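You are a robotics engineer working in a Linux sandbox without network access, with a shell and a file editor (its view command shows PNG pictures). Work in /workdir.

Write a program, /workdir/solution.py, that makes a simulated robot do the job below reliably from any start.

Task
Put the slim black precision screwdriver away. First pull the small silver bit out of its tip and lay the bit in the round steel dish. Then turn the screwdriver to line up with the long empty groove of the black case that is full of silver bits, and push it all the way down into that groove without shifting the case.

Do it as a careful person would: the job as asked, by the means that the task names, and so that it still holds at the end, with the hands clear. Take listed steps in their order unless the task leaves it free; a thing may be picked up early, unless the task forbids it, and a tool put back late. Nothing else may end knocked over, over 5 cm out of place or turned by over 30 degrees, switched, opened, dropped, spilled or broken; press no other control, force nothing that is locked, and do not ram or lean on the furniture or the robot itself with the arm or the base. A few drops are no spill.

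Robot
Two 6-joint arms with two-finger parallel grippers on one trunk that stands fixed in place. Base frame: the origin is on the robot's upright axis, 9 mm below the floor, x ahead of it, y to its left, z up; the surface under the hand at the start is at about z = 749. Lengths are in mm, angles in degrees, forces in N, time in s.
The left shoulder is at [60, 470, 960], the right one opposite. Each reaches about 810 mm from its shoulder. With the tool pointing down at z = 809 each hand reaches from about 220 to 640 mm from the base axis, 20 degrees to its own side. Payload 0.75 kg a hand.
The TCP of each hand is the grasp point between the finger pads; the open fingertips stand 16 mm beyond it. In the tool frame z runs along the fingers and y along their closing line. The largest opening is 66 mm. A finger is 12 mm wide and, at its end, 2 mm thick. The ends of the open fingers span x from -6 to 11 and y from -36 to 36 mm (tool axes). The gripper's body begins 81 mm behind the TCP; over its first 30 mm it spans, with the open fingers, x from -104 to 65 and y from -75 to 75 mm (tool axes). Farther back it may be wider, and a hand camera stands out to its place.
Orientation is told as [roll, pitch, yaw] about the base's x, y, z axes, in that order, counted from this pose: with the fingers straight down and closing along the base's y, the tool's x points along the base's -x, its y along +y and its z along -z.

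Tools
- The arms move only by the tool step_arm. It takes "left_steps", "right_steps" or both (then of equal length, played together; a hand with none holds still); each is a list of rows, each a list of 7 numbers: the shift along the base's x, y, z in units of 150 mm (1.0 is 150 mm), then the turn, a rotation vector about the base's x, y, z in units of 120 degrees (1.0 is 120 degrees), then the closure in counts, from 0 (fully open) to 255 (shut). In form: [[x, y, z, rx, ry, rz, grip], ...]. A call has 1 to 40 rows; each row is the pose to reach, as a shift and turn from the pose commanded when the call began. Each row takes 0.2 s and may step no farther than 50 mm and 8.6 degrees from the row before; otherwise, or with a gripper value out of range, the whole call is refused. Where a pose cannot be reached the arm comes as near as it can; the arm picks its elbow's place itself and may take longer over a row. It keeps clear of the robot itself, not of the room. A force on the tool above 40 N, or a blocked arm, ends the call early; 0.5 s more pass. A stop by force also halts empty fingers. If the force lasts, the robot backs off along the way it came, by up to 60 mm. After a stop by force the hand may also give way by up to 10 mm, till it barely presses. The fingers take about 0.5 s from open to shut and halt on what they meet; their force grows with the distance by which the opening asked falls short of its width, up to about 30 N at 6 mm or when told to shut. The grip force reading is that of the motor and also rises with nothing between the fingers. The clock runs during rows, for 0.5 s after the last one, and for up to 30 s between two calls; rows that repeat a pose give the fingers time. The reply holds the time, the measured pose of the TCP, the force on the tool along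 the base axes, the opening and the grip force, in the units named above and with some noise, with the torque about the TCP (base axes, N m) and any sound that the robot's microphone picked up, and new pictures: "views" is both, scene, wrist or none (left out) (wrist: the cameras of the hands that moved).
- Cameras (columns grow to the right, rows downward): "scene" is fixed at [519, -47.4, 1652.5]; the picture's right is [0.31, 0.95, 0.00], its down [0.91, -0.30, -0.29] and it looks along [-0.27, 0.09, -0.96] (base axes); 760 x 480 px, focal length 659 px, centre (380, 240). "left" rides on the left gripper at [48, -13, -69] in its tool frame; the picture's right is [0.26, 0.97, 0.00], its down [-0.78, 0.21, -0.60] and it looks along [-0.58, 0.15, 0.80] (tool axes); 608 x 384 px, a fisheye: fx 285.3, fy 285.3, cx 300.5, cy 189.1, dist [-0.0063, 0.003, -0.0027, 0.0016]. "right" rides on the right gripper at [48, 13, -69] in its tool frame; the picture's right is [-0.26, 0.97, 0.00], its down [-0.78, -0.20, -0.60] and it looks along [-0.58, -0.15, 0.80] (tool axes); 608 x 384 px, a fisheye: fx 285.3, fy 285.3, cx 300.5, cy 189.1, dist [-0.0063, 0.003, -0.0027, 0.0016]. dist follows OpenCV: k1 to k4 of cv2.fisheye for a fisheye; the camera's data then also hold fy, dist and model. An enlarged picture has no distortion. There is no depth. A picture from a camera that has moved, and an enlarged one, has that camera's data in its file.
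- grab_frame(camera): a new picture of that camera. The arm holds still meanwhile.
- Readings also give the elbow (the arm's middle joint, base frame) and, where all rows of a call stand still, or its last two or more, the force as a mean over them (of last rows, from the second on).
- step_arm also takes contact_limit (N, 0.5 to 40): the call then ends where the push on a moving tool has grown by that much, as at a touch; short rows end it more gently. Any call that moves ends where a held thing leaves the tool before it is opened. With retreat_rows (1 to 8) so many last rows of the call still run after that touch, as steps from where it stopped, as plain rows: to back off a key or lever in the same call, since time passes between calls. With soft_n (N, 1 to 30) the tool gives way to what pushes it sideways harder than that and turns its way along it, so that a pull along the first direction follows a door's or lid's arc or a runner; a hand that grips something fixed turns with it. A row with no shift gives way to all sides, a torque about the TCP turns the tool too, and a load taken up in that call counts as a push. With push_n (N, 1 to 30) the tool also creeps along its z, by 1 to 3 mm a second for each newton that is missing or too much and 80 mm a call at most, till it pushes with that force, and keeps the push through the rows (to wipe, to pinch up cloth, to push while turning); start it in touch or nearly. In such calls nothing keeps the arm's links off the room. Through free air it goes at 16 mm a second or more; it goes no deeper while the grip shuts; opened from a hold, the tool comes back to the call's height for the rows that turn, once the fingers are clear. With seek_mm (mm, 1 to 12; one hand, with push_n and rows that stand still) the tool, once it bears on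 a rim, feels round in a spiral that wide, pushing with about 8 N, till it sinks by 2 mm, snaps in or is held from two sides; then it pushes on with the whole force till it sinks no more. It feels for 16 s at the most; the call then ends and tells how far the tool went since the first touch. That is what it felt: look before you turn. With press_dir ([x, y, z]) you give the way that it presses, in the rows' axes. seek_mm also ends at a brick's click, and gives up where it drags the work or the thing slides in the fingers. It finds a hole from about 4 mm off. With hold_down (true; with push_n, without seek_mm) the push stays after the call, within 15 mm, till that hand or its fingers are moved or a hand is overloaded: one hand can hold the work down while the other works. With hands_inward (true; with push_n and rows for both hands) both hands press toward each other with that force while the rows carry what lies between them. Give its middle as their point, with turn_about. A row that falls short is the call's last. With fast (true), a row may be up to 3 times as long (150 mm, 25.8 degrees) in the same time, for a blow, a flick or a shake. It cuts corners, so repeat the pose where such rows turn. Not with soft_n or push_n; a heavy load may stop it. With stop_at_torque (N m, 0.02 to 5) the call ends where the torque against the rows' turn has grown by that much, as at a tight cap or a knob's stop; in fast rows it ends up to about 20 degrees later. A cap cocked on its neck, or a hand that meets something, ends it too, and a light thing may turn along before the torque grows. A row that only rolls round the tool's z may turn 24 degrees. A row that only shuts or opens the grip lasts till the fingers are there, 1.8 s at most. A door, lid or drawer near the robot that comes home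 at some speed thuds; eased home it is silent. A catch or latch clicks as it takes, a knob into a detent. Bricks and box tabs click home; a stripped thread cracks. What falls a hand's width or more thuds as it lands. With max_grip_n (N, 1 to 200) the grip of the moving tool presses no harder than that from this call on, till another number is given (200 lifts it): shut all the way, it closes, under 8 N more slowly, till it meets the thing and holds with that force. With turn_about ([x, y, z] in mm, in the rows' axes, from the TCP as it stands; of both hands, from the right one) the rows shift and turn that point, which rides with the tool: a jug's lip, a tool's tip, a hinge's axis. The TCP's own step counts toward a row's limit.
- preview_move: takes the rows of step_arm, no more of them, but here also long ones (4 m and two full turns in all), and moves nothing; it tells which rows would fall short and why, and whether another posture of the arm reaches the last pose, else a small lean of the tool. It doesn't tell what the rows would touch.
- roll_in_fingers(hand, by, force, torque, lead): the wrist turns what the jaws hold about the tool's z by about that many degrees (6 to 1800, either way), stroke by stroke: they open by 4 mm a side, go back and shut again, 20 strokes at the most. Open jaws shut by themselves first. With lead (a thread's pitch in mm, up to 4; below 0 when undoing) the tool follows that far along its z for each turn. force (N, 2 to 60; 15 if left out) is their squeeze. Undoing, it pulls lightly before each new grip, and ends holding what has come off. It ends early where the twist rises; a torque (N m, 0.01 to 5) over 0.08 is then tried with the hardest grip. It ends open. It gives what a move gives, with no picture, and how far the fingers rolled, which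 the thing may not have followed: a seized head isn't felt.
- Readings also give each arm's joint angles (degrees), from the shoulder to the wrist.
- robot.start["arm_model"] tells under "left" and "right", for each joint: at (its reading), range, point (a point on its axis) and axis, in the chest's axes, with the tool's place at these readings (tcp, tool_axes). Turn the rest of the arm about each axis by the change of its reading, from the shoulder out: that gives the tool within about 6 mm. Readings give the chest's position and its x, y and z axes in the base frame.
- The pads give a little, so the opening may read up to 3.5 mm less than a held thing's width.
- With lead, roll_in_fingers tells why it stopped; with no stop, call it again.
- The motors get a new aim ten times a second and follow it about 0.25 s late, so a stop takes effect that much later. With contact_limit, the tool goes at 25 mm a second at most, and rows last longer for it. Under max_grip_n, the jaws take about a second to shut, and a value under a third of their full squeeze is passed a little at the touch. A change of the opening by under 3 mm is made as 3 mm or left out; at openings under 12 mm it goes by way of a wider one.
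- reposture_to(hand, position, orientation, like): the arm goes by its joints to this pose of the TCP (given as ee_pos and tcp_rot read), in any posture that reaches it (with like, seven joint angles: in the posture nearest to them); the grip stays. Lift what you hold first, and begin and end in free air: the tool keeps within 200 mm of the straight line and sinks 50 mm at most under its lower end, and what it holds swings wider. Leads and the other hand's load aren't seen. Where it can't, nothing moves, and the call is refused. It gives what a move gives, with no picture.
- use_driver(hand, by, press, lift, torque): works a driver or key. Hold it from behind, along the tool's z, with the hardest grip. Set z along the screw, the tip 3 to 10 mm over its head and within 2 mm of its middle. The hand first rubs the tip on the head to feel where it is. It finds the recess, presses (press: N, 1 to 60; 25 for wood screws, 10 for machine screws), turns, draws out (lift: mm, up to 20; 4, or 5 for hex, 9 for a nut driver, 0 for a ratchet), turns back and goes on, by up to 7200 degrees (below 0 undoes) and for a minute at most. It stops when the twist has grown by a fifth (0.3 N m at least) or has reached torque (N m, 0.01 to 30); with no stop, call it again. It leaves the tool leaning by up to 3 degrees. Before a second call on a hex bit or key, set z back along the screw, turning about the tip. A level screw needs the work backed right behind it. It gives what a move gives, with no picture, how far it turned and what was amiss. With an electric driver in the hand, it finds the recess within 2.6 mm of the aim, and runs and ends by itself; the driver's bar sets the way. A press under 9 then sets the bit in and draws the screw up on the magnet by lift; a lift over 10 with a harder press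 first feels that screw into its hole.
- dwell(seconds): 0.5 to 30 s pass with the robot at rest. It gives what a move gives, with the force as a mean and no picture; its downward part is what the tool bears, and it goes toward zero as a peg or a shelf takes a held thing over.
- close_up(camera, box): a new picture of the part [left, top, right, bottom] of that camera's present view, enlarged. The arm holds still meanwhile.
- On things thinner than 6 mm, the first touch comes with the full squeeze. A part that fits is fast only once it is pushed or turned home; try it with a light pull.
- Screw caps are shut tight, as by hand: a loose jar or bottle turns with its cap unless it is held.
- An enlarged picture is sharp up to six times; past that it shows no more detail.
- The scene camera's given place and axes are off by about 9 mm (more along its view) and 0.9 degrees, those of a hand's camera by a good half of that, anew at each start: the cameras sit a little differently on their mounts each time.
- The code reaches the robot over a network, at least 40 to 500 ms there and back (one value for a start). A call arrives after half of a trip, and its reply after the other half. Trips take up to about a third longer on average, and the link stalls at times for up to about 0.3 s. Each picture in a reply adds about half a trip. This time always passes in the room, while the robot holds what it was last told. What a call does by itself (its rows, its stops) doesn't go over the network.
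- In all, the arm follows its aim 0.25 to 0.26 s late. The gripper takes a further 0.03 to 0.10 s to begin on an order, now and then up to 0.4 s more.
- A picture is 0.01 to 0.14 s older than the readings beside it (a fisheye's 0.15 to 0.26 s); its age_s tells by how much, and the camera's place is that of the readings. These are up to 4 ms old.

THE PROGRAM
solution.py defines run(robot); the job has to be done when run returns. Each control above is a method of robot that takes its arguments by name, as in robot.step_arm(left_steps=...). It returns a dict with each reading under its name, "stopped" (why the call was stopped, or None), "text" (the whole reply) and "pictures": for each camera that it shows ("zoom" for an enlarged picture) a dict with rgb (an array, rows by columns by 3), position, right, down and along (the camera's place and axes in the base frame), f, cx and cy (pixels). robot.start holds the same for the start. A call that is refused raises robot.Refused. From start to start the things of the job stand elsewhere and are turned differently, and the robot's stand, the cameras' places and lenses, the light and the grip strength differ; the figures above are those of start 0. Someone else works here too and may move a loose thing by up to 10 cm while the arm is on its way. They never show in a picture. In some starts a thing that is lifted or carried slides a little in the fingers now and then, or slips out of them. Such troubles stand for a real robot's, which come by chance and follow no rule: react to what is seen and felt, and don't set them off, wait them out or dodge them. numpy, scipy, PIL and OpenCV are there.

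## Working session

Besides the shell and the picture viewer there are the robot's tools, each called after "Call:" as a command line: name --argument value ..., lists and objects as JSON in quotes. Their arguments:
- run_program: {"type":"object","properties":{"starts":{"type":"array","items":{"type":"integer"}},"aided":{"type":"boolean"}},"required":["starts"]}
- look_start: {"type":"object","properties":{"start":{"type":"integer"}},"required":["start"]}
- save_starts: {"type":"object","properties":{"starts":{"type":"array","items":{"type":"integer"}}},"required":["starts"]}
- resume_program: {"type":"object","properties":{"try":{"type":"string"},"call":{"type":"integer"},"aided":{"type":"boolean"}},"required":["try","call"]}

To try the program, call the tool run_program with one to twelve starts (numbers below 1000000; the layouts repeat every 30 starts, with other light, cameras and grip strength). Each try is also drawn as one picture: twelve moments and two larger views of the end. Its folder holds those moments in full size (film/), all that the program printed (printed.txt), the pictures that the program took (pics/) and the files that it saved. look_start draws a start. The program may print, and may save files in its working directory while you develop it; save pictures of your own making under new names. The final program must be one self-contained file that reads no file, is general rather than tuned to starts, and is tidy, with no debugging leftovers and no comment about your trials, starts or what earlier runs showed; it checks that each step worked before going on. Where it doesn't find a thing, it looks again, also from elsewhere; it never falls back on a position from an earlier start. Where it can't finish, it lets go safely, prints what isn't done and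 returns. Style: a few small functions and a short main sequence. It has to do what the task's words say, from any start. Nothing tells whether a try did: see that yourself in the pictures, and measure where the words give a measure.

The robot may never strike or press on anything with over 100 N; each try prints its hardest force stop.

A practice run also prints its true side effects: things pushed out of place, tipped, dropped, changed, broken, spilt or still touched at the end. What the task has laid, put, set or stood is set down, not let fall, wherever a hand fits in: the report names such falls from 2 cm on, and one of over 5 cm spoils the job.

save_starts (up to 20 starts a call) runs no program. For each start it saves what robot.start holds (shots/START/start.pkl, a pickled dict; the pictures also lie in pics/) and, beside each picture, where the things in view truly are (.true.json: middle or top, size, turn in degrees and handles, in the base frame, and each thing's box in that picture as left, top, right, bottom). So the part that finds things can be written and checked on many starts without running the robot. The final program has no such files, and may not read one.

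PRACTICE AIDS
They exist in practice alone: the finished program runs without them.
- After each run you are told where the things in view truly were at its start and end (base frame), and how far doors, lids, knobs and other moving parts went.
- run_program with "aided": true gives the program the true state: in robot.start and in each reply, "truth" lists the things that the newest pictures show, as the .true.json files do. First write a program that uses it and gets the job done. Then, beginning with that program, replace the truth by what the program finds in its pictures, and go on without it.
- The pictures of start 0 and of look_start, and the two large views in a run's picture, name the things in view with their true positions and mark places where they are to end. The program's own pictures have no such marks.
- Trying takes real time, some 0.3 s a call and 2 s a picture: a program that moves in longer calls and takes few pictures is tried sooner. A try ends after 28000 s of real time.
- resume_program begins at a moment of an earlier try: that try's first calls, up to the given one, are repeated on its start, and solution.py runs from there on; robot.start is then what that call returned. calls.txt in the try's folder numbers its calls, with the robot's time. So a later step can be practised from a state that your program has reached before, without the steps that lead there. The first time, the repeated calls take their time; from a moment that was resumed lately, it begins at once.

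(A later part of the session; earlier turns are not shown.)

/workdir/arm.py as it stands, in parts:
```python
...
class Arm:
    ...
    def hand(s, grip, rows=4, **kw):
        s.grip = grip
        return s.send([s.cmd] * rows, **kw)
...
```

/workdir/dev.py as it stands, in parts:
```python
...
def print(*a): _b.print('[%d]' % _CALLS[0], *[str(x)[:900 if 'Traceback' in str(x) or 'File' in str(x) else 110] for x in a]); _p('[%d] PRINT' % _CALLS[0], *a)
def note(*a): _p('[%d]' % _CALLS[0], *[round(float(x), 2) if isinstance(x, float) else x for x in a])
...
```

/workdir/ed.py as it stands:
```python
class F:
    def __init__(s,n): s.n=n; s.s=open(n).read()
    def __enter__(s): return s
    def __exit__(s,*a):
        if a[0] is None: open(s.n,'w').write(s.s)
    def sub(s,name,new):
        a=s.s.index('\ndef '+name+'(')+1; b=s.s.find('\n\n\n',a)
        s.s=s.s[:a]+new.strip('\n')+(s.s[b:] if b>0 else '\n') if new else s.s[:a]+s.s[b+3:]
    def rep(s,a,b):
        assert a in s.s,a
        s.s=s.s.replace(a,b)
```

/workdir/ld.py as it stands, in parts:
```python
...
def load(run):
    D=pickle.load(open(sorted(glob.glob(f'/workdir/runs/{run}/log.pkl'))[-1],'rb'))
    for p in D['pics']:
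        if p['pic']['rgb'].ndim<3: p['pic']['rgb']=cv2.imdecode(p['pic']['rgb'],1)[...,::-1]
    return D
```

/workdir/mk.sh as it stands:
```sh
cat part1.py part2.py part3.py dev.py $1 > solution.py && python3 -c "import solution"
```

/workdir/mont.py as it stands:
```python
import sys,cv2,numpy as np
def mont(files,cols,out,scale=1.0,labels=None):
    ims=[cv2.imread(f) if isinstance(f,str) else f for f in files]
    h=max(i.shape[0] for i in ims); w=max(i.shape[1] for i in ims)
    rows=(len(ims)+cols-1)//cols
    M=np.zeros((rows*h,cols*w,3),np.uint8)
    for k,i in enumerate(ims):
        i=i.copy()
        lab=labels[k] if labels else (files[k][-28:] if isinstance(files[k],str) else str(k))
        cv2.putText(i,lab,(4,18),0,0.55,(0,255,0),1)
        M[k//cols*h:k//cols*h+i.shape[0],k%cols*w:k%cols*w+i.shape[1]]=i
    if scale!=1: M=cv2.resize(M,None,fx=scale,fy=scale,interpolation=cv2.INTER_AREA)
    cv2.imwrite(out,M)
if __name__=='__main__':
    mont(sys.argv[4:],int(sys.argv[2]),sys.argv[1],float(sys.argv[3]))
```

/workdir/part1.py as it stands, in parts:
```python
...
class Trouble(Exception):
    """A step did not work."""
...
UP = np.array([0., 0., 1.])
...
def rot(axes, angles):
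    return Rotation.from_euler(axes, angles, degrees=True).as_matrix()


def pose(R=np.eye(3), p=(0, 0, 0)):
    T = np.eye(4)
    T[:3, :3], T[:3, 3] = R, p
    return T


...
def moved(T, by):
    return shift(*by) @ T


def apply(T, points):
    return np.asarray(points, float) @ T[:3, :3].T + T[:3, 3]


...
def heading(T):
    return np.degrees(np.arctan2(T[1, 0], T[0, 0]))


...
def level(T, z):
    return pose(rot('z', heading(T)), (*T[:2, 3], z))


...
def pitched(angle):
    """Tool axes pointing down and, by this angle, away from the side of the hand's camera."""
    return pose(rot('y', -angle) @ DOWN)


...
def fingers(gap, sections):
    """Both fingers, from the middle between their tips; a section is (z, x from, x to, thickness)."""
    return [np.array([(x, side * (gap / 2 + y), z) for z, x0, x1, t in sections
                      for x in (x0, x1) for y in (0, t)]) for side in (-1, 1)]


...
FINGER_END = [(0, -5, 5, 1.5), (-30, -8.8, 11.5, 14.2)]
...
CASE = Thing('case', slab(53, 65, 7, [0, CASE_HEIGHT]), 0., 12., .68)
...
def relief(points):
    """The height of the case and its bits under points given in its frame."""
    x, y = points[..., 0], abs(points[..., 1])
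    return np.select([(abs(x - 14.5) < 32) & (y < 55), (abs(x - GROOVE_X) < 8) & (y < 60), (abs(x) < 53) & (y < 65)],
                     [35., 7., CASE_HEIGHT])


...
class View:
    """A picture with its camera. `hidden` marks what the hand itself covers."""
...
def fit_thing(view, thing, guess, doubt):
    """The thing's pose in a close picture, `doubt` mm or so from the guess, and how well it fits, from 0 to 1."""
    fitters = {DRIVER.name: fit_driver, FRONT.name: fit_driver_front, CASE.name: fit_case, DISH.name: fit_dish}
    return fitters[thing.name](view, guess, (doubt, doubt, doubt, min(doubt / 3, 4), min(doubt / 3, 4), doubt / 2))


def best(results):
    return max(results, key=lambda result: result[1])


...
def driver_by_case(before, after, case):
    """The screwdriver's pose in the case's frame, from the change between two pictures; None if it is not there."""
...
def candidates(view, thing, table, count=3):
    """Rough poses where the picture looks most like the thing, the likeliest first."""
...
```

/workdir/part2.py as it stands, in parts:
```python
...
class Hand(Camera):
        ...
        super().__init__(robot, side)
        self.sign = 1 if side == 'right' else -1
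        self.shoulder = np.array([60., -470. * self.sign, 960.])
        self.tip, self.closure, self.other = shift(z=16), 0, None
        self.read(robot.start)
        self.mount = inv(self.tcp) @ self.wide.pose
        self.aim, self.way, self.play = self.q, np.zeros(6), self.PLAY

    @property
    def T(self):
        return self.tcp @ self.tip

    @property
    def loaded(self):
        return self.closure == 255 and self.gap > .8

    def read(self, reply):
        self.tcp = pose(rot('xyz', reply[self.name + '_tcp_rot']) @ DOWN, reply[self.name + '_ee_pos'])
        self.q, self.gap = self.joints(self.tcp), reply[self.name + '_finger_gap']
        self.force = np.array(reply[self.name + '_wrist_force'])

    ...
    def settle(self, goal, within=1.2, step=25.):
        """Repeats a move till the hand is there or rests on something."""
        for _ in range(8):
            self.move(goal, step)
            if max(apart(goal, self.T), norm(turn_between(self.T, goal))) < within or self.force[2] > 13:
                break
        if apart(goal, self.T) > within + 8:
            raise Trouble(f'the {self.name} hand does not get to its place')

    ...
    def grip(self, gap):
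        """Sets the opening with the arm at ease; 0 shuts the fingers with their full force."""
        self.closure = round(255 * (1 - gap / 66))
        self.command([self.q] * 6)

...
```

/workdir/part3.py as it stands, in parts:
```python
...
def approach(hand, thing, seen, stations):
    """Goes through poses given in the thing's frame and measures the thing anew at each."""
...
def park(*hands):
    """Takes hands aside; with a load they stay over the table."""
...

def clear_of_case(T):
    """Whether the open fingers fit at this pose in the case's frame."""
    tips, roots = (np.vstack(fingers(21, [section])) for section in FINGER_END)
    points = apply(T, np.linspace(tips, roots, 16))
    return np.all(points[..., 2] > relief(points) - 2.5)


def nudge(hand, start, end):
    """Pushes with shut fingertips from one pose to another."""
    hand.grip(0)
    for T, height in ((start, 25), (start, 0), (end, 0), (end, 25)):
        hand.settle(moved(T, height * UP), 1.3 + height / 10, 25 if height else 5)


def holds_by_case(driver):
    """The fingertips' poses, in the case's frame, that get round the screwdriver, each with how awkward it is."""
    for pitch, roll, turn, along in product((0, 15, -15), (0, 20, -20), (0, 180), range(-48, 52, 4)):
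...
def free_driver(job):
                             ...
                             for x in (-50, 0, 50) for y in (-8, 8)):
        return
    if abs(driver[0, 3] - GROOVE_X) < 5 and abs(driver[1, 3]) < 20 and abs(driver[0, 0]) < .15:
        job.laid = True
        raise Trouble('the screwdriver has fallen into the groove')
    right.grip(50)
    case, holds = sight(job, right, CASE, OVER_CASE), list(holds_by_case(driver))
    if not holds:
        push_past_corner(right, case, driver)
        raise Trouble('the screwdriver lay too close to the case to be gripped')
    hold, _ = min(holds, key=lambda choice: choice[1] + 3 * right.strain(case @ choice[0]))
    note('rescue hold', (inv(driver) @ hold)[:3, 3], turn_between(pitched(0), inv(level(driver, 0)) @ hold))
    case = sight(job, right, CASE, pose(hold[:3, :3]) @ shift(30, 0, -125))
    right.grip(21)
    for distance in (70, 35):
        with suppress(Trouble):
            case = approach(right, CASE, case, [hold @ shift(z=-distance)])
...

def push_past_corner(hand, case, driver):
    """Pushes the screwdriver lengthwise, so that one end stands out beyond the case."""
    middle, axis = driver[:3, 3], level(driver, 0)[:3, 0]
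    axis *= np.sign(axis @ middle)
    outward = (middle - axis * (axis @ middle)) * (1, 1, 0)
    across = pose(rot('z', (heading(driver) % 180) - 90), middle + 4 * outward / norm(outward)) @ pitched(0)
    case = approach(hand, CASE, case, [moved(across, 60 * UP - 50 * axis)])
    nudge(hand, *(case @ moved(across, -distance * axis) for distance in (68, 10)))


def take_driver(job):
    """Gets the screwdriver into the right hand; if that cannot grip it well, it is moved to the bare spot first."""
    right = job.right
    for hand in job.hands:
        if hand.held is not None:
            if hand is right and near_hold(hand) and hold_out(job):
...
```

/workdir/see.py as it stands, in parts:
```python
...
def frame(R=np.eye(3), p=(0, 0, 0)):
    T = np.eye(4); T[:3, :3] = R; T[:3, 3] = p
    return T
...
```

Call:
run_program --starts '[123,127,133,134,135,136,137,138,139,140,141,142]'

```text
start 123: the program ran to its end; ended at 391 s after 291 calls; force stops 0; side effects: none; picture: runs/043_start123/film.png
truly, at the start (base frame, mm): precision screwdriver middle [503.0, 31.0, 736.0], turned 8.0 degrees; steel parts dish middle [357.0, 233.0, 745.0], turned -21.0 degrees; bit case groove top [416.0, -119.0, 737.0], turned 168.0 degrees; nut socket bit middle [426.0, -174.0, 751.0], turned 168.0 degrees; nut socket bit middle [440.0, -177.0, 751.0], turned 168.0 degrees; thick hex bit middle [428.0, -163.0, 751.0], turned 168.0 degrees; thin hex bit middle [431.0, -153.0, 751.0], turned 168.0 degrees; thick hex bit middle [443.0, -166.0, 751.0], turned 168.0 degrees; nut socket bit middle [454.0, -180.0, 751.0], turned 168.0 degrees; flat-tip bit middle [433.0, -142.0, 751.0], turned 168.0 degrees; thin hex bit middle [445.0, -156.0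, 751.0], turned 168.0 degrees; pointed bit middle [435.0, -131.0, 751.0], turned 168.0 degrees; nut socket bit middle [438.0, -121.0, 751.0], turned 168.0 degrees; thick hex bit middle [457.0, -170.0, 751.0], turned 168.0 degrees; flat-tip bit middle [447.0, -145.0, 751.0], turned 168.0 degrees; nut socket bit middle [469.0, -183.0, 751.0], turned 168.0 degrees
truly, at the end (base frame, mm): precision screwdriver middle [416.0, -118.0, 743.0], turned 78.0 degrees; steel parts dish middle [356.0, 233.0, 745.0], turned -21.0 degrees; bit case groove top [417.0, -119.0, 737.0], turned 168.0 degrees; cross-head bit middle [356.0, 227.0, 746.0], turned -15.0 degrees; motor driver board middle [586.0, 396.0, 736.0], turned 3.0 degrees; soldering iron stand middle [626.0, 488.0, 754.0], turned 3.0 degrees; nut socket bit middle [454.0, -180.0, 751.0], turned 168.0 degrees; nut socket bit middle [469.0, -183.0, 751.0], turned 168.0 degrees; thick hex bit middle [443.0, -166.0, 751.0], turned 168.0 degrees
truly, parts that move: charger start button slides from 0 (shut) to 2 (open) mm: -0 at the start, -0 to -0 on the way, -0 at the end; checker test button slides from 0 (shut) to 2 (open) mm: -0 at the start, -0 to -0 on the way, -0 at the end; kitchen scale tare button slides from 0 (shut) to 2 (open) mm: -0 at the start, -0 to -0 on the way, -0 at the end
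pull_bit: the left arm was stopped: stopped in row 4 (left hand): the held thing left the tool; the commanded pose is now the measured one
pull_bit: the left arm was stopped: stopped in row 4 (left hand): the held thing left the tool; the commanded pose is now the measured one
pull_bit: the right arm was stopped: stopped in row 4 (right hand): the held thing left the tool; the commanded pose is now the measured one

start 127: the program ran to its end; ended at 376 s after 226 calls; force stops 0; side effects: none; picture: runs/043_start127/film.png
truly, at the start (base frame, mm): precision screwdriver middle [464.0, 27.0, 753.0], turned 2.0 degrees; steel parts dish middle [454.0, 287.0, 762.0], turned 119.0 degrees; bit case groove top [364.0, -114.0, 754.0], turned 162.0 degrees; nut socket bit middle [368.0, -169.0, 768.0], turned 162.0 degrees; nut socket bit middle [382.0, -174.0, 768.0], turned 162.0 degrees; nut socket bit middle [395.0, -178.0, 768.0], turned 162.0 degrees; nut socket bit middle [409.0, -183.0, 768.0], turned 162.0 degrees; thick hex bit middle [371.0, -159.0, 768.0], turned 162.0 degrees; thick hex bit middle [385.0, -163.0, 768.0], turned 162.0 degrees; thick hex bit middle [399.0, -168.0, 768.0], turned 162.0 degrees; nut socket bit middle [423.0, -187.0, 768.0], turned 162.0 degrees; thin hex bit middle [374.0, -149.0, 768.0], turned 162.0 degrees; thin hex bit middle [388.0, -153.0, 768.0], turned 162.0 degrees; thick hex bit middle [413.0, -172.0, 768.0], turned 162.0 degrees; thin hex bit middle [402.0, -157.0, 768.0], turned 162.0 degrees; thick hex bit middle [426.0, -177.0, 768.0], turned 162.0 degrees
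truly, at the end (base frame, mm): precision screwdriver middle [362.0, -114.0, 760.0], turned 161.0 degrees; steel parts dish middle [453.0, 287.0, 762.0], turned 120.0 degrees; bit case groove top [364.0, -113.0, 754.0], turned 162.0 degrees; cross-head bit middle [456.0, 284.0, 762.0], turned -2.0 degrees; nut socket bit middle [368.0, -169.0, 768.0], turned 162.0 degrees; nut socket bit middle [382.0, -174.0, 768.0], turned 162.0 degrees; nut socket bit middle [396.0, -178.0, 768.0], turned 162.0 degrees; brass tip cleaner middle [581.0, 642.0, 760.0], turned -3.0 degrees; nut socket bit middle [409.0, -182.0, 768.0], turned 162.0 degrees; nut socket bit middle [423.0, -187.0, 768.0], turned 162.0 degrees; motor driver board middle [583.0, 382.0, 752.0], turned -3.0 degrees; thick hex bit middle [371.0, -159.0, 768.0], turned 162.0 degrees; thick hex bit middle [385.0, -163.0, 768.0], turned 162.0 degrees; thick hex bit middle [399.0, -168.0, 768.0], turned 162.0 degrees; thick hex bit middle [413.0, -172.0, 768.0], turned 162.0 degrees; pliers middle [604.0, -573.0, 755.0], turned 97.0 degrees
truly, parts that move: checker test button slides from 0 (shut) to 2 (open) mm: -0 at the start, -0 to -0 on the way, -0 at the end; charger start button slides from 0 (shut) to 2 (open) mm: -0 at the start, -0 to -0 on the way, -0 at the end
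pull_bit: the right arm was stopped: stopped in row 4 (right hand): the held thing left the tool; the commanded pose is now the measured one

start 133: the program ran to its end; ended at 259 s after 175 calls; force stops 0; side effects: none; picture: runs/043_start133/film.png
truly, at the start (base frame, mm): precision screwdriver middle [505.0, -9.0, 755.0], turned 0.0 degrees; steel parts dish middle [477.0, 118.0, 764.0], turned 153.0 degrees; bit case groove top [397.0, -145.0, 756.0], turned 159.0 degrees; nut socket bit middle [399.0, -201.0, 770.0], turned 160.0 degrees; nut socket bit middle [412.0, -206.0, 770.0], turned 159.0 degrees; thick hex bit middle [403.0, -191.0, 770.0], turned 159.0 degrees; nut socket bit middle [426.0, -211.0, 770.0], turned 159.0 degrees; thick hex bit middle [416.0, -196.0, 770.0], turned 159.0 degrees; thin hex bit middle [407.0, -181.0, 770.0], turned 159.0 degrees; nut socket bit middle [440.0, -217.0, 770.0], turned 159.0 degrees; thin hex bit middle [420.0, -186.0, 770.0], turned 159.0 degrees; thick hex bit middle [430.0, -201.0, 770.0], turned 159.0 degrees; flat-tip bit middle [410.0, -171.0, 770.0], turned 159.0 degrees; thin hex bit middle [434.0, -191.0, 770.0], turned 159.0 degrees; flat-tip bit middle [424.0, -176.0, 770.0], turned 159.0 degrees; thick hex bit middle [443.0, -206.0, 770.0], turned 159.0 degrees
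truly, at the end (base frame, mm): precision screwdriver middle [398.0, -144.0, 762.0], turned 159.0 degrees; steel parts dish middle [477.0, 118.0, 764.0], turned 153.0 degrees; bit case groove top [398.0, -145.0, 756.0], turned 159.0 degrees; nut socket bit middle [399.0, -201.0, 770.0], turned 159.0 degrees; nut socket bit middle [413.0, -206.0, 770.0], turned 159.0 degrees; nut socket bit middle [426.0, -211.0, 770.0], turned 159.0 degrees; nut socket bit middle [440.0, -216.0, 770.0], turned 159.0 degrees; nut socket bit middle [453.0, -221.0, 770.0], turned 159.0 degrees; thick hex bit middle [417.0, -196.0, 770.0], turned 159.0 degrees; thick hex bit middle [430.0, -201.0, 770.0], turned 159.0 degrees; thick hex bit middle [444.0, -206.0, 770.0], turned 159.0 degrees; thick hex bit middle [457.0, -211.0, 770.0], turned 159.0 degrees; thin hex bit middle [407.0, -181.0, 770.0], turned 159.0 degrees; thin hex bit middle [420.0, -186.0, 770.0], turned 159.0 degrees; thin hex bit middle [434.0, -191.0, 770.0], turned 159.0 degrees; thin hex bit middle [447.0, -196.0, 770.0], turned 159.0 degrees
truly, parts that move: checker test button slides from 0 (shut) to 2 (open) mm: -0 at the start, -0 to -0 on the way, -0 at the end; kitchen scale tare button slides from 0 (shut) to 2 (open) mm: -0 at the start, -0 to -0 on the way, -0 at the end

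start 134: the program ran to its end; ended at 607 s after 389 calls; force stops 0; side effects: bit case was pushed out of place; picture: runs/043_start134/film.png
truly, at the start (base frame, mm): precision screwdriver middle [531.0, 39.0, 739.0], turned 1.0 degrees; steel parts dish middle [400.0, 321.0, 748.0], turned -99.0 degrees; bit case groove top [428.0, -99.0, 740.0], turned 161.0 degrees; nut socket bit middle [431.0, -155.0, 754.0], turned 161.0 degrees; nut socket bit middle [444.0, -160.0, 754.0], turned 161.0 degrees; thick hex bit middle [434.0, -145.0, 754.0], turned 161.0 degrees; thin hex bit middle [438.0, -134.0, 754.0], turned 161.0 degrees; nut socket bit middle [458.0, -164.0, 754.0], turned 161.0 degrees; thick hex bit middle [448.0, -149.0, 754.0], turned 161.0 degrees; thin hex bit middle [451.0, -139.0, 754.0], turned 161.0 degrees; flat-tip bit middle [441.0, -124.0, 754.0], turned 161.0 degrees; thick hex bit middle [462.0, -154.0, 754.0], turned 161.0 degrees; nut socket bit middle [472.0, -169.0, 754.0], turned 161.0 degrees; pointed bit middle [445.0, -114.0, 754.0], turned 161.0 degrees; flat-tip bit middle [455.0, -129.0, 754.0], turned 161.0 degrees; nut socket bit middle [448.0, -104.0, 754.0], turned 161.0 degrees
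truly, at the end (base frame, mm): precision screwdriver middle [420.0, -44.0, 739.0], turned -17.0 degrees; steel parts dish middle [400.0, 321.0, 748.0], turned -99.0 degrees; bit case groove top [447.0, -48.0, 740.0], turned 159.0 degrees; cross-head bit middle [402.0, 317.0, 749.0], turned -175.0 degrees
truly, parts that move: checker test button slides from 0 (shut) to 2 (open) mm: -0 at the start, -0 to -0 on the way, -0 at the end; charger start button slides from 0 (shut) to 2 (open) mm: -0 at the start, -0 to -0 on the way, -0 at the end; kitchen scale tare button slides from 0 (shut) to 2 (open) mm: -0 at the start, -0 to -0 on the way, -0 at the end
pull_bit: the left arm was stopped: stopped in row 4 (left hand): the held thing left the tool; the commanded pose is now the measured one
stow_driver: the right arm was stopped: stopped in row 7 (right hand): the held thing left the tool; the commanded pose is now the measured one
stow_driver: the screwdriver lay too close to the case to be gripped
stow_driver: the screwdriver is nowhere to be seen
stow_driver: the screwdriver is nowhere to be seen
stow_driver: the screwdriver is nowhere to be seen
stow_driver: the screwdriver is nowhere to be seen
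stow_driver: the screwdriver is nowhere to be seen
stow_driver: the screwdriver is nowhere to be seen
stow_driver: the screwdriver is nowhere to be seen
stow_driver: the screwdriver is nowhere to be seen
stow_driver: the screwdriver is nowhere to be seen
stow_driver: the screwdriver is nowhere to be seen
stow_driver: the screwdriver is nowhere to be seen
stow_driver: the screwdriver is nowhere to be seen
Not done: push the screwdriver into the groove

start 135: the program ran to its end; ended at 243 s after 188 calls; force stops 0; side effects: none; picture: runs/043_start135/film.png
truly, at the start (base frame, mm): precision screwdriver middle [532.0, -24.0, 748.0], turned 1.0 degrees; steel parts dish middle [516.0, 227.0, 756.0], turned -12.0 degrees; bit case groove top [429.0, -163.0, 748.0], turned 161.0 degrees; nut socket bit middle [432.0, -219.0, 763.0], turned 161.0 degrees; nut socket bit middle [445.0, -223.0, 762.0], turned 161.0 degrees; thick hex bit middle [435.0, -208.0, 763.0], turned 161.0 degrees; nut socket bit middle [459.0, -228.0, 763.0], turned 161.0 degrees; thick hex bit middle [449.0, -213.0, 763.0], turned 161.0 degrees; thin hex bit middle [439.0, -198.0, 763.0], turned 161.0 degrees; nut socket bit middle [473.0, -233.0, 763.0], turned 161.0 degrees; thick hex bit middle [463.0, -218.0, 763.0], turned 161.0 degrees; thin hex bit middle [452.0, -203.0, 763.0], turned 161.0 degrees; flat-tip bit middle [442.0, -188.0, 763.0], turned 161.0 degrees; nut socket bit middle [487.0, -237.0, 763.0], turned 161.0 degrees; thin hex bit middle [466.0, -207.0, 763.0], turned 161.0 degrees; thick hex bit middle [476.0, -222.0, 763.0], turned 161.0 degrees
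truly, at the end (base frame, mm): precision screwdriver middle [429.0, -163.0, 755.0], turned 71.0 degrees; steel parts dish middle [513.0, 227.0, 756.0], turned -11.0 degrees; bit case groove top [429.0, -163.0, 748.0], turned 161.0 degrees; nut socket bit middle [432.0, -218.0, 763.0], turned 161.0 degrees; nut socket bit middle [446.0, -223.0, 762.0], turned 161.0 degrees; nut socket bit middle [459.0, -228.0, 762.0], turned 161.0 degrees; nut socket bit middle [473.0, -233.0, 762.0], turned 161.0 degrees; thick hex bit middle [449.0, -213.0, 763.0], turned 161.0 degrees; nut socket bit middle [487.0, -237.0, 763.0], turned 161.0 degrees; thick hex bit middle [463.0, -218.0, 763.0], turned 161.0 degrees; thin hex bit middle [439.0, -198.0, 763.0], turned 161.0 degrees; thick hex bit middle [477.0, -222.0, 763.0], turned 161.0 degrees; thin hex bit middle [453.0, -203.0, 763.0], turned 161.0 degrees; thick hex bit middle [490.0, -227.0, 763.0], turned 161.0 degrees; thin hex bit middle [466.0, -207.0, 763.0], turned 161.0 degrees; flat-tip bit middle [443.0, -188.0, 763.0], turned 161.0 degrees
truly, parts that move: charger start button slides from 0 (shut) to 2 (open) mm: -0 at the start, -0 to -0 on the way, -0 at the end; checker test button slides from 0 (shut) to 2 (open) mm: -0 at the start, -0 to -0 on the way, -0 at the end; kitchen scale tare button slides from 0 (shut) to 2 (open) mm: -0 at the start, -0 to -0 on the way, -0 at the end

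start 136: the program ran to its end; ended at 298 s after 232 calls; force stops 0; side effects: none; picture: runs/043_start136/film.png
truly, at the start (base frame, mm): precision screwdriver middle [440.0, 112.0, 743.0], turned 7.0 degrees; steel parts dish middle [354.0, 344.0, 751.0], turned 117.0 degrees; bit case groove top [351.0, -37.0, 744.0], turned 167.0 degrees; nut socket bit middle [360.0, -92.0, 758.0], turned 167.0 degrees; nut socket bit middle [374.0, -95.0, 758.0], turned 167.0 degrees; thick hex bit middle [362.0, -81.0, 758.0], turned 167.0 degrees; thin hex bit middle [365.0, -71.0, 758.0], turned 167.0 degrees; nut socket bit middle [388.0, -98.0, 758.0], turned 167.0 degrees; thick hex bit middle [376.0, -85.0, 758.0], turned 167.0 degrees; flat-tip bit middle [367.0, -60.0, 758.0], turned 167.0 degrees; thin hex bit middle [379.0, -74.0, 758.0], turned 167.0 degrees; nut socket bit middle [372.0, -39.0, 758.0], turned 167.0 degrees; pointed bit middle [370.0, -49.0, 758.0], turned 167.0 degrees; thick hex bit middle [391.0, -88.0, 758.0], turned 167.0 degrees; nut socket bit middle [402.0, -102.0, 758.0], turned 167.0 degrees; flat-tip bit middle [381.0, -63.0, 758.0], turned 167.0 degrees
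truly, at the end (base frame, mm): precision screwdriver middle [351.0, -37.0, 750.0], turned -12.0 degrees; steel parts dish middle [353.0, 344.0, 751.0], turned 118.0 degrees; bit case groove top [351.0, -37.0, 744.0], turned 167.0 degrees; cross-head bit middle [352.0, 339.0, 752.0], turned 2.0 degrees; motor driver board middle [530.0, 475.0, 742.0], turned 2.0 degrees; soldering iron stand middle [572.0, 566.0, 760.0], turned 2.0 degrees; solder reel middle [538.0, 671.0, 749.0], turned 22.0 degrees; soldering iron middle [604.0, 567.0, 771.0], turned 5.0 degrees; pliers middle [627.0, -475.0, 744.0], turned 102.0 degrees; charger start button middle [629.0, 383.0, 764.0], slid to -0.0 (shut 0.0, open 2.0); solder wick spool middle [577.0, 733.0, 740.0], turned 52.0 degrees
truly, parts that move: checker test button slides from 0 (shut) to 2 (open) mm: -0 at the start, -0 to -0 on the way, -0 at the end; charger start button slides from 0 (shut) to 2 (open) mm: -0 at the start, -0 to -0 on the way, -0 at the end
pull_bit: the left arm was stopped: stopped in row 4 (left hand): the held thing left the tool; the commanded pose is now the measured one

start 137: the program ran to its end; ended at 345 s after 189 calls; force stops 0; side effects: none; picture: runs/043_start137/film.png
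truly, at the start (base frame, mm): precision screwdriver middle [486.0, 99.0, 754.0], turned 8.0 degrees; steel parts dish middle [425.0, 291.0, 762.0], turned 20.0 degrees; bit case groove top [401.0, -52.0, 755.0], turned 168.0 degrees; nut socket bit middle [411.0, -107.0, 769.0], turned 169.0 degrees; nut socket bit middle [426.0, -110.0, 769.0], turned 168.0 degrees; nut socket bit middle [440.0, -112.0, 769.0], turned 168.0 degrees; thick hex bit middle [414.0, -96.0, 769.0], turned 168.0 degrees; thick hex bit middle [428.0, -99.0, 769.0], turned 168.0 degrees; nut socket bit middle [454.0, -115.0, 769.0], turned 168.0 degrees; thin hex bit middle [416.0, -85.0, 769.0], turned 168.0 degrees; thick hex bit middle [442.0, -102.0, 769.0], turned 168.0 degrees; thin hex bit middle [430.0, -88.0, 769.0], turned 168.0 degrees; nut socket bit middle [468.0, -118.0, 769.0], turned 168.0 degrees; thick hex bit middle [456.0, -105.0, 769.0], turned 168.0 degrees; thin hex bit middle [444.0, -91.0, 769.0], turned 168.0 degrees; flat-tip bit middle [418.0, -75.0, 769.0], turned 168.0 degrees
truly, at the end (base frame, mm): precision screwdriver middle [402.0, -52.0, 761.0], turned -13.0 degrees; steel parts dish middle [425.0, 291.0, 762.0], turned 20.0 degrees; bit case groove top [401.0, -52.0, 755.0], turned 168.0 degrees; cross-head bit middle [428.0, 285.0, 763.0], turned 1.0 degrees; motor driver board middle [566.0, 465.0, 753.0], turned 3.0 degrees; solder reel middle [568.0, 661.0, 759.0], turned 23.0 degrees; soldering iron stand middle [606.0, 557.0, 771.0], turned 3.0 degrees
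truly, parts that move: checker test button slides from 0 (shut) to 2 (open) mm: -0 at the start, -0 to -0 on the way, -0 at the end; charger start button slides from 0 (shut) to 2 (open) mm: -0 at the start, -0 to -0 on the way, -0 at the end; kitchen scale tare button slides from 0 (shut) to 2 (open) mm: -0 at the start, -0 to -0 on the way, -0 at the end
pull_bit: the right arm was stopped: stopped in row 4 (right hand): the held thing left the tool; the commanded pose is now the measured one

start 138: the program ran to its end; ended at 486 s after 311 calls; force stops 0; side effects: none; picture: runs/043_start138/film.png
truly, at the start (base frame, mm): precision screwdriver middle [503.0, 147.0, 737.0], turned 12.0 degrees; steel parts dish middle [494.0, 367.0, 746.0], turned 43.0 degrees; bit case groove top [426.0, -8.0, 738.0], turned 171.0 degrees; nut socket bit middle [439.0, -63.0, 752.0], turned 171.0 degrees; thick hex bit middle [441.0, -52.0, 752.0], turned 171.0 degrees; nut socket bit middle [454.0, -65.0, 752.0], turned 171.0 degrees; thin hex bit middle [443.0, -41.0, 752.0], turned 171.0 degrees; flat-tip bit middle [444.0, -30.0, 752.0], turned 171.0 degrees; thick hex bit middle [455.0, -54.0, 752.0], turned 171.0 degrees; pointed bit middle [446.0, -20.0, 752.0], turned 171.0 degrees; nut socket bit middle [468.0, -67.0, 752.0], turned 171.0 degrees; thin hex bit middle [457.0, -43.0, 752.0], turned 171.0 degrees; nut socket bit middle [447.0, -9.0, 752.0], turned 171.0 degrees; thick hex bit middle [470.0, -56.0, 752.0], turned 171.0 degrees; pointed bit middle [460.0, -22.0, 752.0], turned 171.0 degrees; nut socket bit middle [462.0, -11.0, 752.0], turned 171.0 degrees
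truly, at the end (base frame, mm): precision screwdriver middle [429.0, -12.0, 745.0], turned 171.0 degrees; steel parts dish middle [494.0, 367.0, 746.0], turned 43.0 degrees; bit case groove top [429.0, -11.0, 738.0], turned 171.0 degrees; cross-head bit middle [493.0, 364.0, 747.0], turned -164.0 degrees; motor driver board middle [564.0, 516.0, 736.0], turned 6.0 degrees; soldering iron stand middle [599.0, 610.0, 754.0], turned 6.0 degrees
truly, parts that move: checker test button slides from 0 (shut) to 2 (open) mm: -0 at the start, -0 to -0 on the way, -0 at the end; charger start button slides from 0 (shut) to 2 (open) mm: -0 at the start, -0 to -0 on the way, -0 at the end; kitchen scale tare button slides from 0 (shut) to 2 (open) mm: -0 at the start, -0 to -0 on the way, -0 at the end
pull_bit: the left arm was stopped: stopped in row 4 (left hand): the held thing left the tool; the commanded pose is now the measured one
pull_bit: the left arm was stopped: stopped in row 4 (left hand): the held thing left the tool; the commanded pose is now the measured one
stow_driver: the right arm was stopped: stopped in row 8 (right hand): the held thing left the tool; the commanded pose is now the measured one
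stow_driver: the screwdriver is no longer where the right hand saw it

start 139: the program ran to its end; ended at 297 s after 168 calls; force stops 0; side effects: none; picture: runs/043_start139/film.png
truly, at the start (base frame, mm): precision screwdriver middle [457.0, 135.0, 741.0], turned 12.0 degrees; steel parts dish middle [269.0, 215.0, 749.0], turned -89.0 degrees; bit case groove top [381.0, -21.0, 741.0], turned 171.0 degrees; nut socket bit middle [408.0, -77.0, 755.0], turned 172.0 degrees; nut socket bit middle [422.0, -79.0, 756.0], turned 172.0 degrees; nut socket bit middle [394.0, -75.0, 756.0], turned 172.0 degrees; nut socket bit middle [437.0, -82.0, 756.0], turned 172.0 degrees; nut socket bit middle [451.0, -84.0, 756.0], turned 172.0 degrees; nut socket bit middle [416.0, -23.0, 755.0], turned 172.0 degrees; nut socket bit middle [430.0, -26.0, 755.0], turned 172.0 degrees; nut socket bit middle [402.0, -21.0, 755.0], turned 172.0 degrees; nut socket bit middle [445.0, -28.0, 755.0], turned 172.0 degrees; nut socket bit middle [459.0, -30.0, 756.0], turned 172.0 degrees; bit case middle [416.0, -26.0, 744.0], turned 171.0 degrees; kitchen scale tare button middle [593.0, -132.0, 754.0], slid to -0.0 (shut 0.0, open 2.0); kitchen scale middle [672.0, -68.0, 743.0], turned -84.0 degrees
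truly, at the end (base frame, mm): precision screwdriver middle [381.0, -20.0, 748.0], turned 82.0 degrees; steel parts dish middle [269.0, 215.0, 749.0], turned -89.0 degrees; bit case groove top [381.0, -21.0, 741.0], turned 171.0 degrees; cross-head bit middle [268.0, 212.0, 750.0], turned -22.0 degrees; battery charger middle [634.0, 451.0, 750.0], turned 6.0 degrees
truly, parts that move: kitchen scale tare button slides from 0 (shut) to 2 (open) mm: -0 at the start, -0 to -0 on the way, -0 at the end; checker test button slides from 0 (shut) to 2 (open) mm: -0 at the start, -0 to -0 on the way, -0 at the end; charger start button slides from 0 (shut) to 2 (open) mm: -0 at the start, -0 to -0 on the way, -0 at the end; black clamp screw turns from 0 (shut) to 771 (open) degrees: 0 at the start, 0 to 0 on the way, 0 at the end

start 140: the program ran to its end; ended at 229 s after 156 calls; force stops 0; side effects: none; picture: runs/043_start140/film.png
truly, at the start (base frame, mm): precision screwdriver middle [493.0, -34.0, 745.0], turned 0.0 degrees; steel parts dish middle [463.0, 153.0, 754.0], turned 115.0 degrees; bit case groove top [387.0, -171.0, 746.0], turned 160.0 degrees; nut socket bit middle [443.0, -247.0, 760.0], turned 160.0 degrees; nut socket bit middle [429.0, -242.0, 760.0], turned 160.0 degrees; nut socket bit middle [416.0, -237.0, 760.0], turned 160.0 degrees; thick hex bit middle [433.0, -231.0, 760.0], turned 160.0 degrees; nut socket bit middle [402.0, -232.0, 760.0], turned 160.0 degrees; thick hex bit middle [419.0, -226.0, 760.0], turned 160.0 degrees; thin hex bit middle [423.0, -216.0, 760.0], turned 160.0 degrees; thick hex bit middle [406.0, -221.0, 760.0], turned 160.0 degrees; nut socket bit middle [388.0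, -227.0, 760.0], turned 160.0 degrees; flat-tip bit middle [427.0, -206.0, 760.0], turned 160.0 degrees; thin hex bit middle [410.0, -211.0, 760.0], turned 160.0 degrees; thick hex bit middle [392.0, -216.0, 760.0], turned 160.0 degrees; flat-tip bit middle [413.0, -201.0, 760.0], turned 160.0 degrees
truly, at the end (base frame, mm): precision screwdriver middle [387.0, -171.0, 752.0], turned -20.0 degrees; steel parts dish middle [463.0, 153.0, 754.0], turned 115.0 degrees; bit case groove top [387.0, -170.0, 746.0], turned 160.0 degrees; nut socket bit middle [389.0, -226.0, 760.0], turned 160.0 degrees; nut socket bit middle [402.0, -231.0, 760.0], turned 160.0 degrees; nut socket bit middle [416.0, -236.0, 760.0], turned 160.0 degrees; nut socket bit middle [430.0, -241.0, 760.0], turned 160.0 degrees; nut socket bit middle [443.0, -246.0, 760.0], turned 160.0 degrees; thick hex bit middle [406.0, -221.0, 760.0], turned 160.0 degrees; thick hex bit middle [420.0, -226.0, 760.0], turned 160.0 degrees; thick hex bit middle [433.0, -231.0, 760.0], turned 160.0 degrees; thick hex bit middle [447.0, -236.0, 760.0], turned 160.0 degrees; thin hex bit middle [396.0, -206.0, 760.0], turned 160.0 degrees; thin hex bit middle [410.0, -211.0, 760.0], turned 160.0 degrees; thin hex bit middle [424.0, -216.0, 760.0], turned 160.0 degrees; thin hex bit middle [437.0, -221.0, 760.0], turned 160.0 degrees
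truly, parts that move: checker test button slides from 0 (shut) to 2 (open) mm: -0 at the start, -0 to -0 on the way, -0 at the end

start 141: the program ran to its end; ended at 262 s after 194 calls; force stops 0; side effects: none; picture: runs/043_start141/film.png
truly, at the start (base frame, mm): precision screwdriver middle [472.0, 8.0, 754.0], turned 1.0 degrees; steel parts dish middle [363.0, 187.0, 762.0], turned 144.0 degrees; bit case groove top [368.0, -130.0, 755.0], turned 161.0 degrees; nut socket bit middle [370.0, -185.0, 769.0], turned 161.0 degrees; nut socket bit middle [384.0, -190.0, 769.0], turned 161.0 degrees; nut socket bit middle [397.0, -195.0, 769.0], turned 161.0 degrees; nut socket bit middle [411.0, -200.0, 769.0], turned 161.0 degrees; thick hex bit middle [374.0, -175.0, 769.0], turned 161.0 degrees; thick hex bit middle [387.0, -180.0, 769.0], turned 161.0 degrees; thick hex bit middle [401.0, -185.0, 769.0], turned 161.0 degrees; thin hex bit middle [377.0, -165.0, 769.0], turned 161.0 degrees; thin hex bit middle [391.0, -170.0, 769.0], turned 161.0 degrees; nut socket bit middle [425.0, -205.0, 769.0], turned 161.0 degrees; thin hex bit middle [405.0, -174.0, 769.0], turned 161.0 degrees; thick hex bit middle [415.0, -190.0, 769.0], turned 161.0 degrees; flat-tip bit middle [381.0, -154.0, 769.0], turned 161.0 degrees
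truly, at the end (base frame, mm): precision screwdriver middle [367.0, -129.0, 761.0], turned 160.0 degrees; steel parts dish middle [362.0, 187.0, 762.0], turned 145.0 degrees; bit case groove top [368.0, -129.0, 755.0], turned 161.0 degrees; nut socket bit middle [370.0, -185.0, 769.0], turned 161.0 degrees; nut socket bit middle [384.0, -190.0, 769.0], turned 161.0 degrees; nut socket bit middle [398.0, -195.0, 769.0], turned 161.0 degrees; nut socket bit middle [411.0, -200.0, 769.0], turned 161.0 degrees; cross-head bit middle [363.0, 182.0, 763.0], turned 166.0 degrees; nut socket bit middle [425.0, -205.0, 769.0], turned 161.0 degrees; thick hex bit middle [388.0, -180.0, 769.0], turned 161.0 degrees; thick hex bit middle [401.0, -185.0, 769.0], turned 161.0 degrees; thick hex bit middle [415.0, -189.0, 769.0], turned 161.0 degrees; thick hex bit middle [429.0, -194.0, 769.0], turned 161.0 degrees; pliers middle [594.0, -595.0, 756.0], turned 96.0 degrees; thin hex bit middle [378.0, -165.0, 769.0], turned 161.0 degrees; thin hex bit middle [391.0, -169.0, 769.0], turned 161.0 degrees
truly, parts that move: charger start button slides from 0 (shut) to 2 (open) mm: -0 at the start, -0 to -0 on the way, -0 at the end
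pull_bit: the left arm was stopped: stopped in row 8 (left hand): the held thing left the tool; the commanded pose is now the measured one

start 142: the program ran to its end; ended at 271 s after 183 calls; force stops 0; side effects: none; picture: runs/043_start142/film.png
truly, at the start (base frame, mm): precision screwdriver middle [445.0, 47.0, 753.0], turned 0.0 degrees; steel parts dish middle [267.0, 247.0, 761.0], turned -57.0 degrees; bit case groove top [339.0, -90.0, 753.0], turned 160.0 degrees; pointed bit middle [375.0, -54.0, 768.0], turned 160.0 degrees; pointed bit middle [388.0, -59.0, 768.0], turned 160.0 degrees; pointed bit middle [402.0, -64.0, 768.0], turned 160.0 degrees; flat-tip bit middle [384.0, -69.0, 768.0], turned 160.0 degrees; thin hex bit middle [367.0, -74.0, 768.0], turned 160.0 degrees; thin hex bit middle [381.0, -79.0, 768.0], turned 160.0 degrees; flat-tip bit middle [398.0, -74.0, 768.0], turned 160.0 degrees; pointed bit middle [415.0, -69.0, 768.0], turned 160.0 degrees; thick hex bit middle [363.0, -84.0, 768.0], turned 160.0 degrees; thin hex bit middle [394.0, -84.0, 768.0], turned 160.0 degrees; thick hex bit middle [377.0, -89.0, 768.0], turned 160.0 degrees; nut socket bit middle [359.0, -95.0, 767.0], turned 160.0 degrees; nut socket bit middle [341.0, -146.0, 768.0], turned 160.0 degrees
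truly, at the end (base frame, mm): precision screwdriver middle [338.0, -90.0, 760.0], turned 160.0 degrees; steel parts dish middle [267.0, 247.0, 761.0], turned -57.0 degrees; bit case groove top [339.0, -90.0, 753.0], turned 160.0 degrees; cross-head bit middle [266.0, 243.0, 762.0], turned -20.0 degrees; pliers middle [560.0, -559.0, 754.0], turned 95.0 degrees; motor driver board middle [578.0, 396.0, 752.0], turned -5.0 degrees; nut socket bit middle [382.0, -160.0, 767.0], turned 160.0 degrees; nut socket bit middle [368.0, -155.0, 767.0], turned 160.0 degrees; nut socket bit middle [395.0, -165.0, 767.0], turned 160.0 degrees; nut socket bit middle [354.0, -150.0, 767.0], turned 160.0 degrees; nut socket bit middle [341.0, -145.0, 768.0], turned 160.0 degrees; kitchen scale tare button middle [525.0, -242.0, 766.0], slid to -0.0 (shut 0.0, open 2.0); thick hex bit middle [385.0, -150.0, 768.0], turned 160.0 degrees; thick hex bit middle [372.0, -145.0, 768.0], turned 160.0 degrees; thick hex bit middle [399.0, -155.0, 768.0], turned 160.0 degrees; thick hex bit middle [358.0, -140.0, 768.0], turned 160.0 degrees
truly, parts that move: kitchen scale tare button slides from 0 (shut) to 2 (open) mm: -0 at the start, -0 to -0 on the way, -0 at the end; checker test button slides from 0 (shut) to 2 (open) mm: -0 at the start, -0 to -0 on the way, -0 at the end; charger start button slides from 0 (shut) to 2 (open) mm: -0 at the start, -0 to -0 on the way, -0 at the end; dial turns from 0 (shut) to 355 (open) degrees: 0 at the start, 0 to 0 on the way, 0 at the end
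```

```bash
cd /workdir && grep dwell runs/043_start134/calls.txt | head -4;  grep dwell runs/043_start138/calls.txt; python3 - <<'P'
import glob,cv2
from mont import mont
R='runs/043_start134/'
calls=[l.split() for l in open(R+'calls.txt')]
pc=[int(c[0]) for c in calls if c[3] in('close_up','grab_frame')]
fs=[f for f in sorted(glob.glob(R+'pics/*.png')) if '/000_' not in f]
d=[int(c[0]) for c in calls if c[3]=='dwell']
sel=[(c,f) for c,f in zip(pc,fs) if d[1]<c<d[2]+6 and 'zoom' in f]
print([(c,f[-12:]) for c,f in sel])
ims=[]
for c,f in sel[:4]:
    im=cv2.imread(f); k=320/max(im.shape[:2]); ims.append(cv2.resize(im,None,fx=k,fy=k,interpolation=cv2.INTER_AREA))
mont(ims,4,'v/a.png',1,[str(c) for c,f in sel])
P
```

```text
44 63.0 s dwell
153 224.5 s dwell
178 264.6 s dwell
199 299.8 s dwell
48 70.4 s dwell
74 112.1 s dwell
182 281.3 s dwell
243 379.8 s dwell
[(156, '185_zoom.png'), (161, '191_zoom.png'), (170, '201_zoom.png'), (182, '214_zoom.png')]
```

View /workdir/v/a.png

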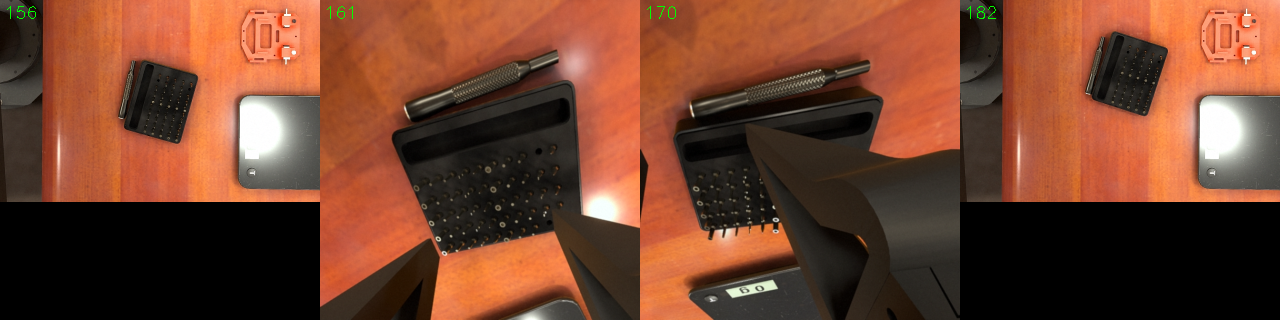

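```bash
cd /workdir && cat hook3.py; cat > o8.py <<'P'
import glob,json,pickle
exec(open('part1.py').read()); exec(open('part2.py').read()); note=lambda *a:0
exec(open('part3.py').read())
np.set_printoptions(precision=1,suppress=True)
def pics(R):
    calls=[l.split() for l in open(R+'calls.txt')]
    pc=[int(c[0]) for c in calls if c[3] in('close_up','grab_frame')]
    out=[]
    for c,f in zip(pc,[f for f in sorted(glob.glob(R+'pics/*.png')) if '/000_' not in f]):
        p=json.load(open(f[:-3]+'json'))
        if 'zoom' in f and p['position'][2]>1400: p['rgb']=cv2.imread(f)[...,::-1]; out.append((c,View(p)))
    return out
for s,upto in ((134,190),(138,400)):
    P=[(c,v) for c,v in pics(f'runs/043_start{s}/') if c<upto]
    c0,before=[(c,v) for c,v in P if c<32][-1]
    g=candidates(before,CASE,740)[0]; case,q=best(fit_thing(before,CASE,g@pose(rot('z',t)),12) for t in (0,180))
    print(s,c0,case[:3,3],q)
    for c,v in P:
        if c>c0 and abs(v.f-before.f)<1:
            T,q=fit_thing(v,CASE,case,3); d=driver_by_case(before,v,case)
            print('  ',c,(T-case)[:3,3],round(q,2),None if d is None else (d[:3,3],round(heading(d))))
P
python3 o8.py
```

```text
# forced drops, practice only: DROPS = {'driver': n, 'bit': n}
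_move = Hand.move
_state = dict(phase=None, togo=None, rng=None)
def _phase(f, what, lo, hi):
    def g(job):
        if _state['rng'] is None: _state['rng'] = np.random.default_rng(int(abs(job.spot[0] * 7 + job.right.T[0, 3] * 10)) + SEED)
        _state.update(phase=what, togo=None, lo=lo, hi=hi, job=job)
        try: return f(job)
        finally: _state['phase'] = None
    g.__name__ = f.__name__
    return g
_sight = sight
def sight(job, hand, thing, viewpoint):
    what = _state['phase']
    if what and DROPS[what] and hand.loaded and thing is (CASE if what == 'driver' else DISH):
        goal = level(locate(job, thing), hand.table) @ viewpoint
        f = _state['rng'].uniform(_state['lo'], _state['hi']); DROPS[what] -= 1
        hand.move(pose(turned(f * turn_between(hand.T, goal)) @ hand.T[:3, :3], (hand.T * (1 - f) + goal * f)[:3, 3]))
        hand.grip(hand.gap + 5); hand.grip(0)
        raise Trouble('forced drop %.2f' % f)
    return _sight(job, hand, thing, viewpoint)
lay_bit, lay_driver = _phase(lay_bit, 'bit', .3, .7), _phase(lay_driver, "driver", .45, .95)
DROPS, SEED = dict(driver=1, bit=1), 1
_persist = persist
def persist(step, job, tries): return _persist(step, job, min(tries, 7))
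134 22 [ 465.5 -114.9  735.6] 0.988438917815802
   48 [ 0.  -0.  -0.2] 0.98 None
   156 [-0.2  0.3  1.1] 0.98 (array([-62.2,   3.9,   6. ]), 93)
   182 [-0.1  0.6  1.1] 0.41 None
138 24 [451.7 -10.  730.6] 0.9877295966495896
   52 [-0.  -0.1 -0.4] 0.98 None
   78 [-0.  -0.1 -0.4] 0.98 None
   185 [ 0.  -0.  -0.5] 0.98 (array([-42.4, -71.9,  26.8]), 37)
   246 [ 2.8 -2.8 -0.3] 0.98 (array([-124.5,  -73.9,    6. ]), -5)
```

```bash
cd /workdir && cp part3.py part3_v3.py && cp part2.py part2_v3.py && cp part1.py part1_v3.py && python3 - <<'P'
from ed import F
with F('part2.py') as f:
    f.rep('''    def read(self, reply):''','''    @property
    def pressing(self):
        return self.force[2] > 13

    def read(self, reply):''')
    f.rep("< within or self.force[2] > 13:","< within or self.pressing:")
with F('part3.py') as f:
    f.sub('clear_of_case','''
def clear_of_case(T, gap=21):
    """Whether the fingers fit at this pose in the case's frame."""
    tips, roots = (np.vstack(fingers(gap, [section])) for section in FINGER_END)
    points = apply(T, np.linspace(tips, roots, 16))
    return np.all(points[..., 2] > relief(points) - 2.5)
''')
    f.sub('nudge','''
def nudge(hand, start, end):
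    """Pushes with shut fingertips from one pose to another."""
    hand.grip(0)
    for T, height in ((start, 25), (start, 0), (end, 0), (end, 25)):
        hand.settle(moved(T, height * UP), 1.3 + height / 10, 25 if height else 5)
        if hand.pressing:
            raise Trouble(f'the {hand.name} hand has come down on something')
''')
    f.sub('push_past_corner','''
def push_past_corner(hand, case, driver):
    """Pushes the screwdriver lengthwise till one end stands out beyond the case, keeping 6 mm off the wall."""
    middle, axis = driver[:3, 3], level(driver, 0)[:3, 0]
    axis, outward = (way * np.copysign(1, way @ middle) for way in (axis, np.cross(UP, axis)))
    across = pose(rot('z', (heading(driver) % 180) - 90), middle) @ pitched(0)
    path = [moved(across, -distance * axis) for distance in range(68, 9, -2)]
    aside = 2 + sum(not all(clear_of_case(moved(T, by * outward), 0) for T in path) for by in range(-4, 8))
    start, end = (moved(T, aside * outward) for T in (path[0], path[-1]))
    note('push', aside, start[:3, 3], end[:3, 3])
    for height in (60, 30):
        with suppress(Trouble):
            case = approach(hand, CASE, case, [moved(start, height * UP + 18 * axis)])
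    nudge(hand, case @ start, case @ end)
''')
P
cat > hook4.py <<'P'
# practice only: the first laying lets the screwdriver go beside the case's near wall
_lay = lay_driver
_todo = [1]
def lay_driver(job):
    global GROOVE_X
    if not _todo: return _lay(job)
    park(job.left); take_driver(job)
    GROOVE_X = -60.
    try: _lay(job)
    finally: GROOVE_X = -35.8
    _todo.pop(); job.laid = False
    raise Trouble('forced drop by the wall')
_persist = persist
def persist(step, job, tries): return _persist(step, job, min(tries, 7))
P
sh mk.sh hook4.py
```

```text
(no output)
```

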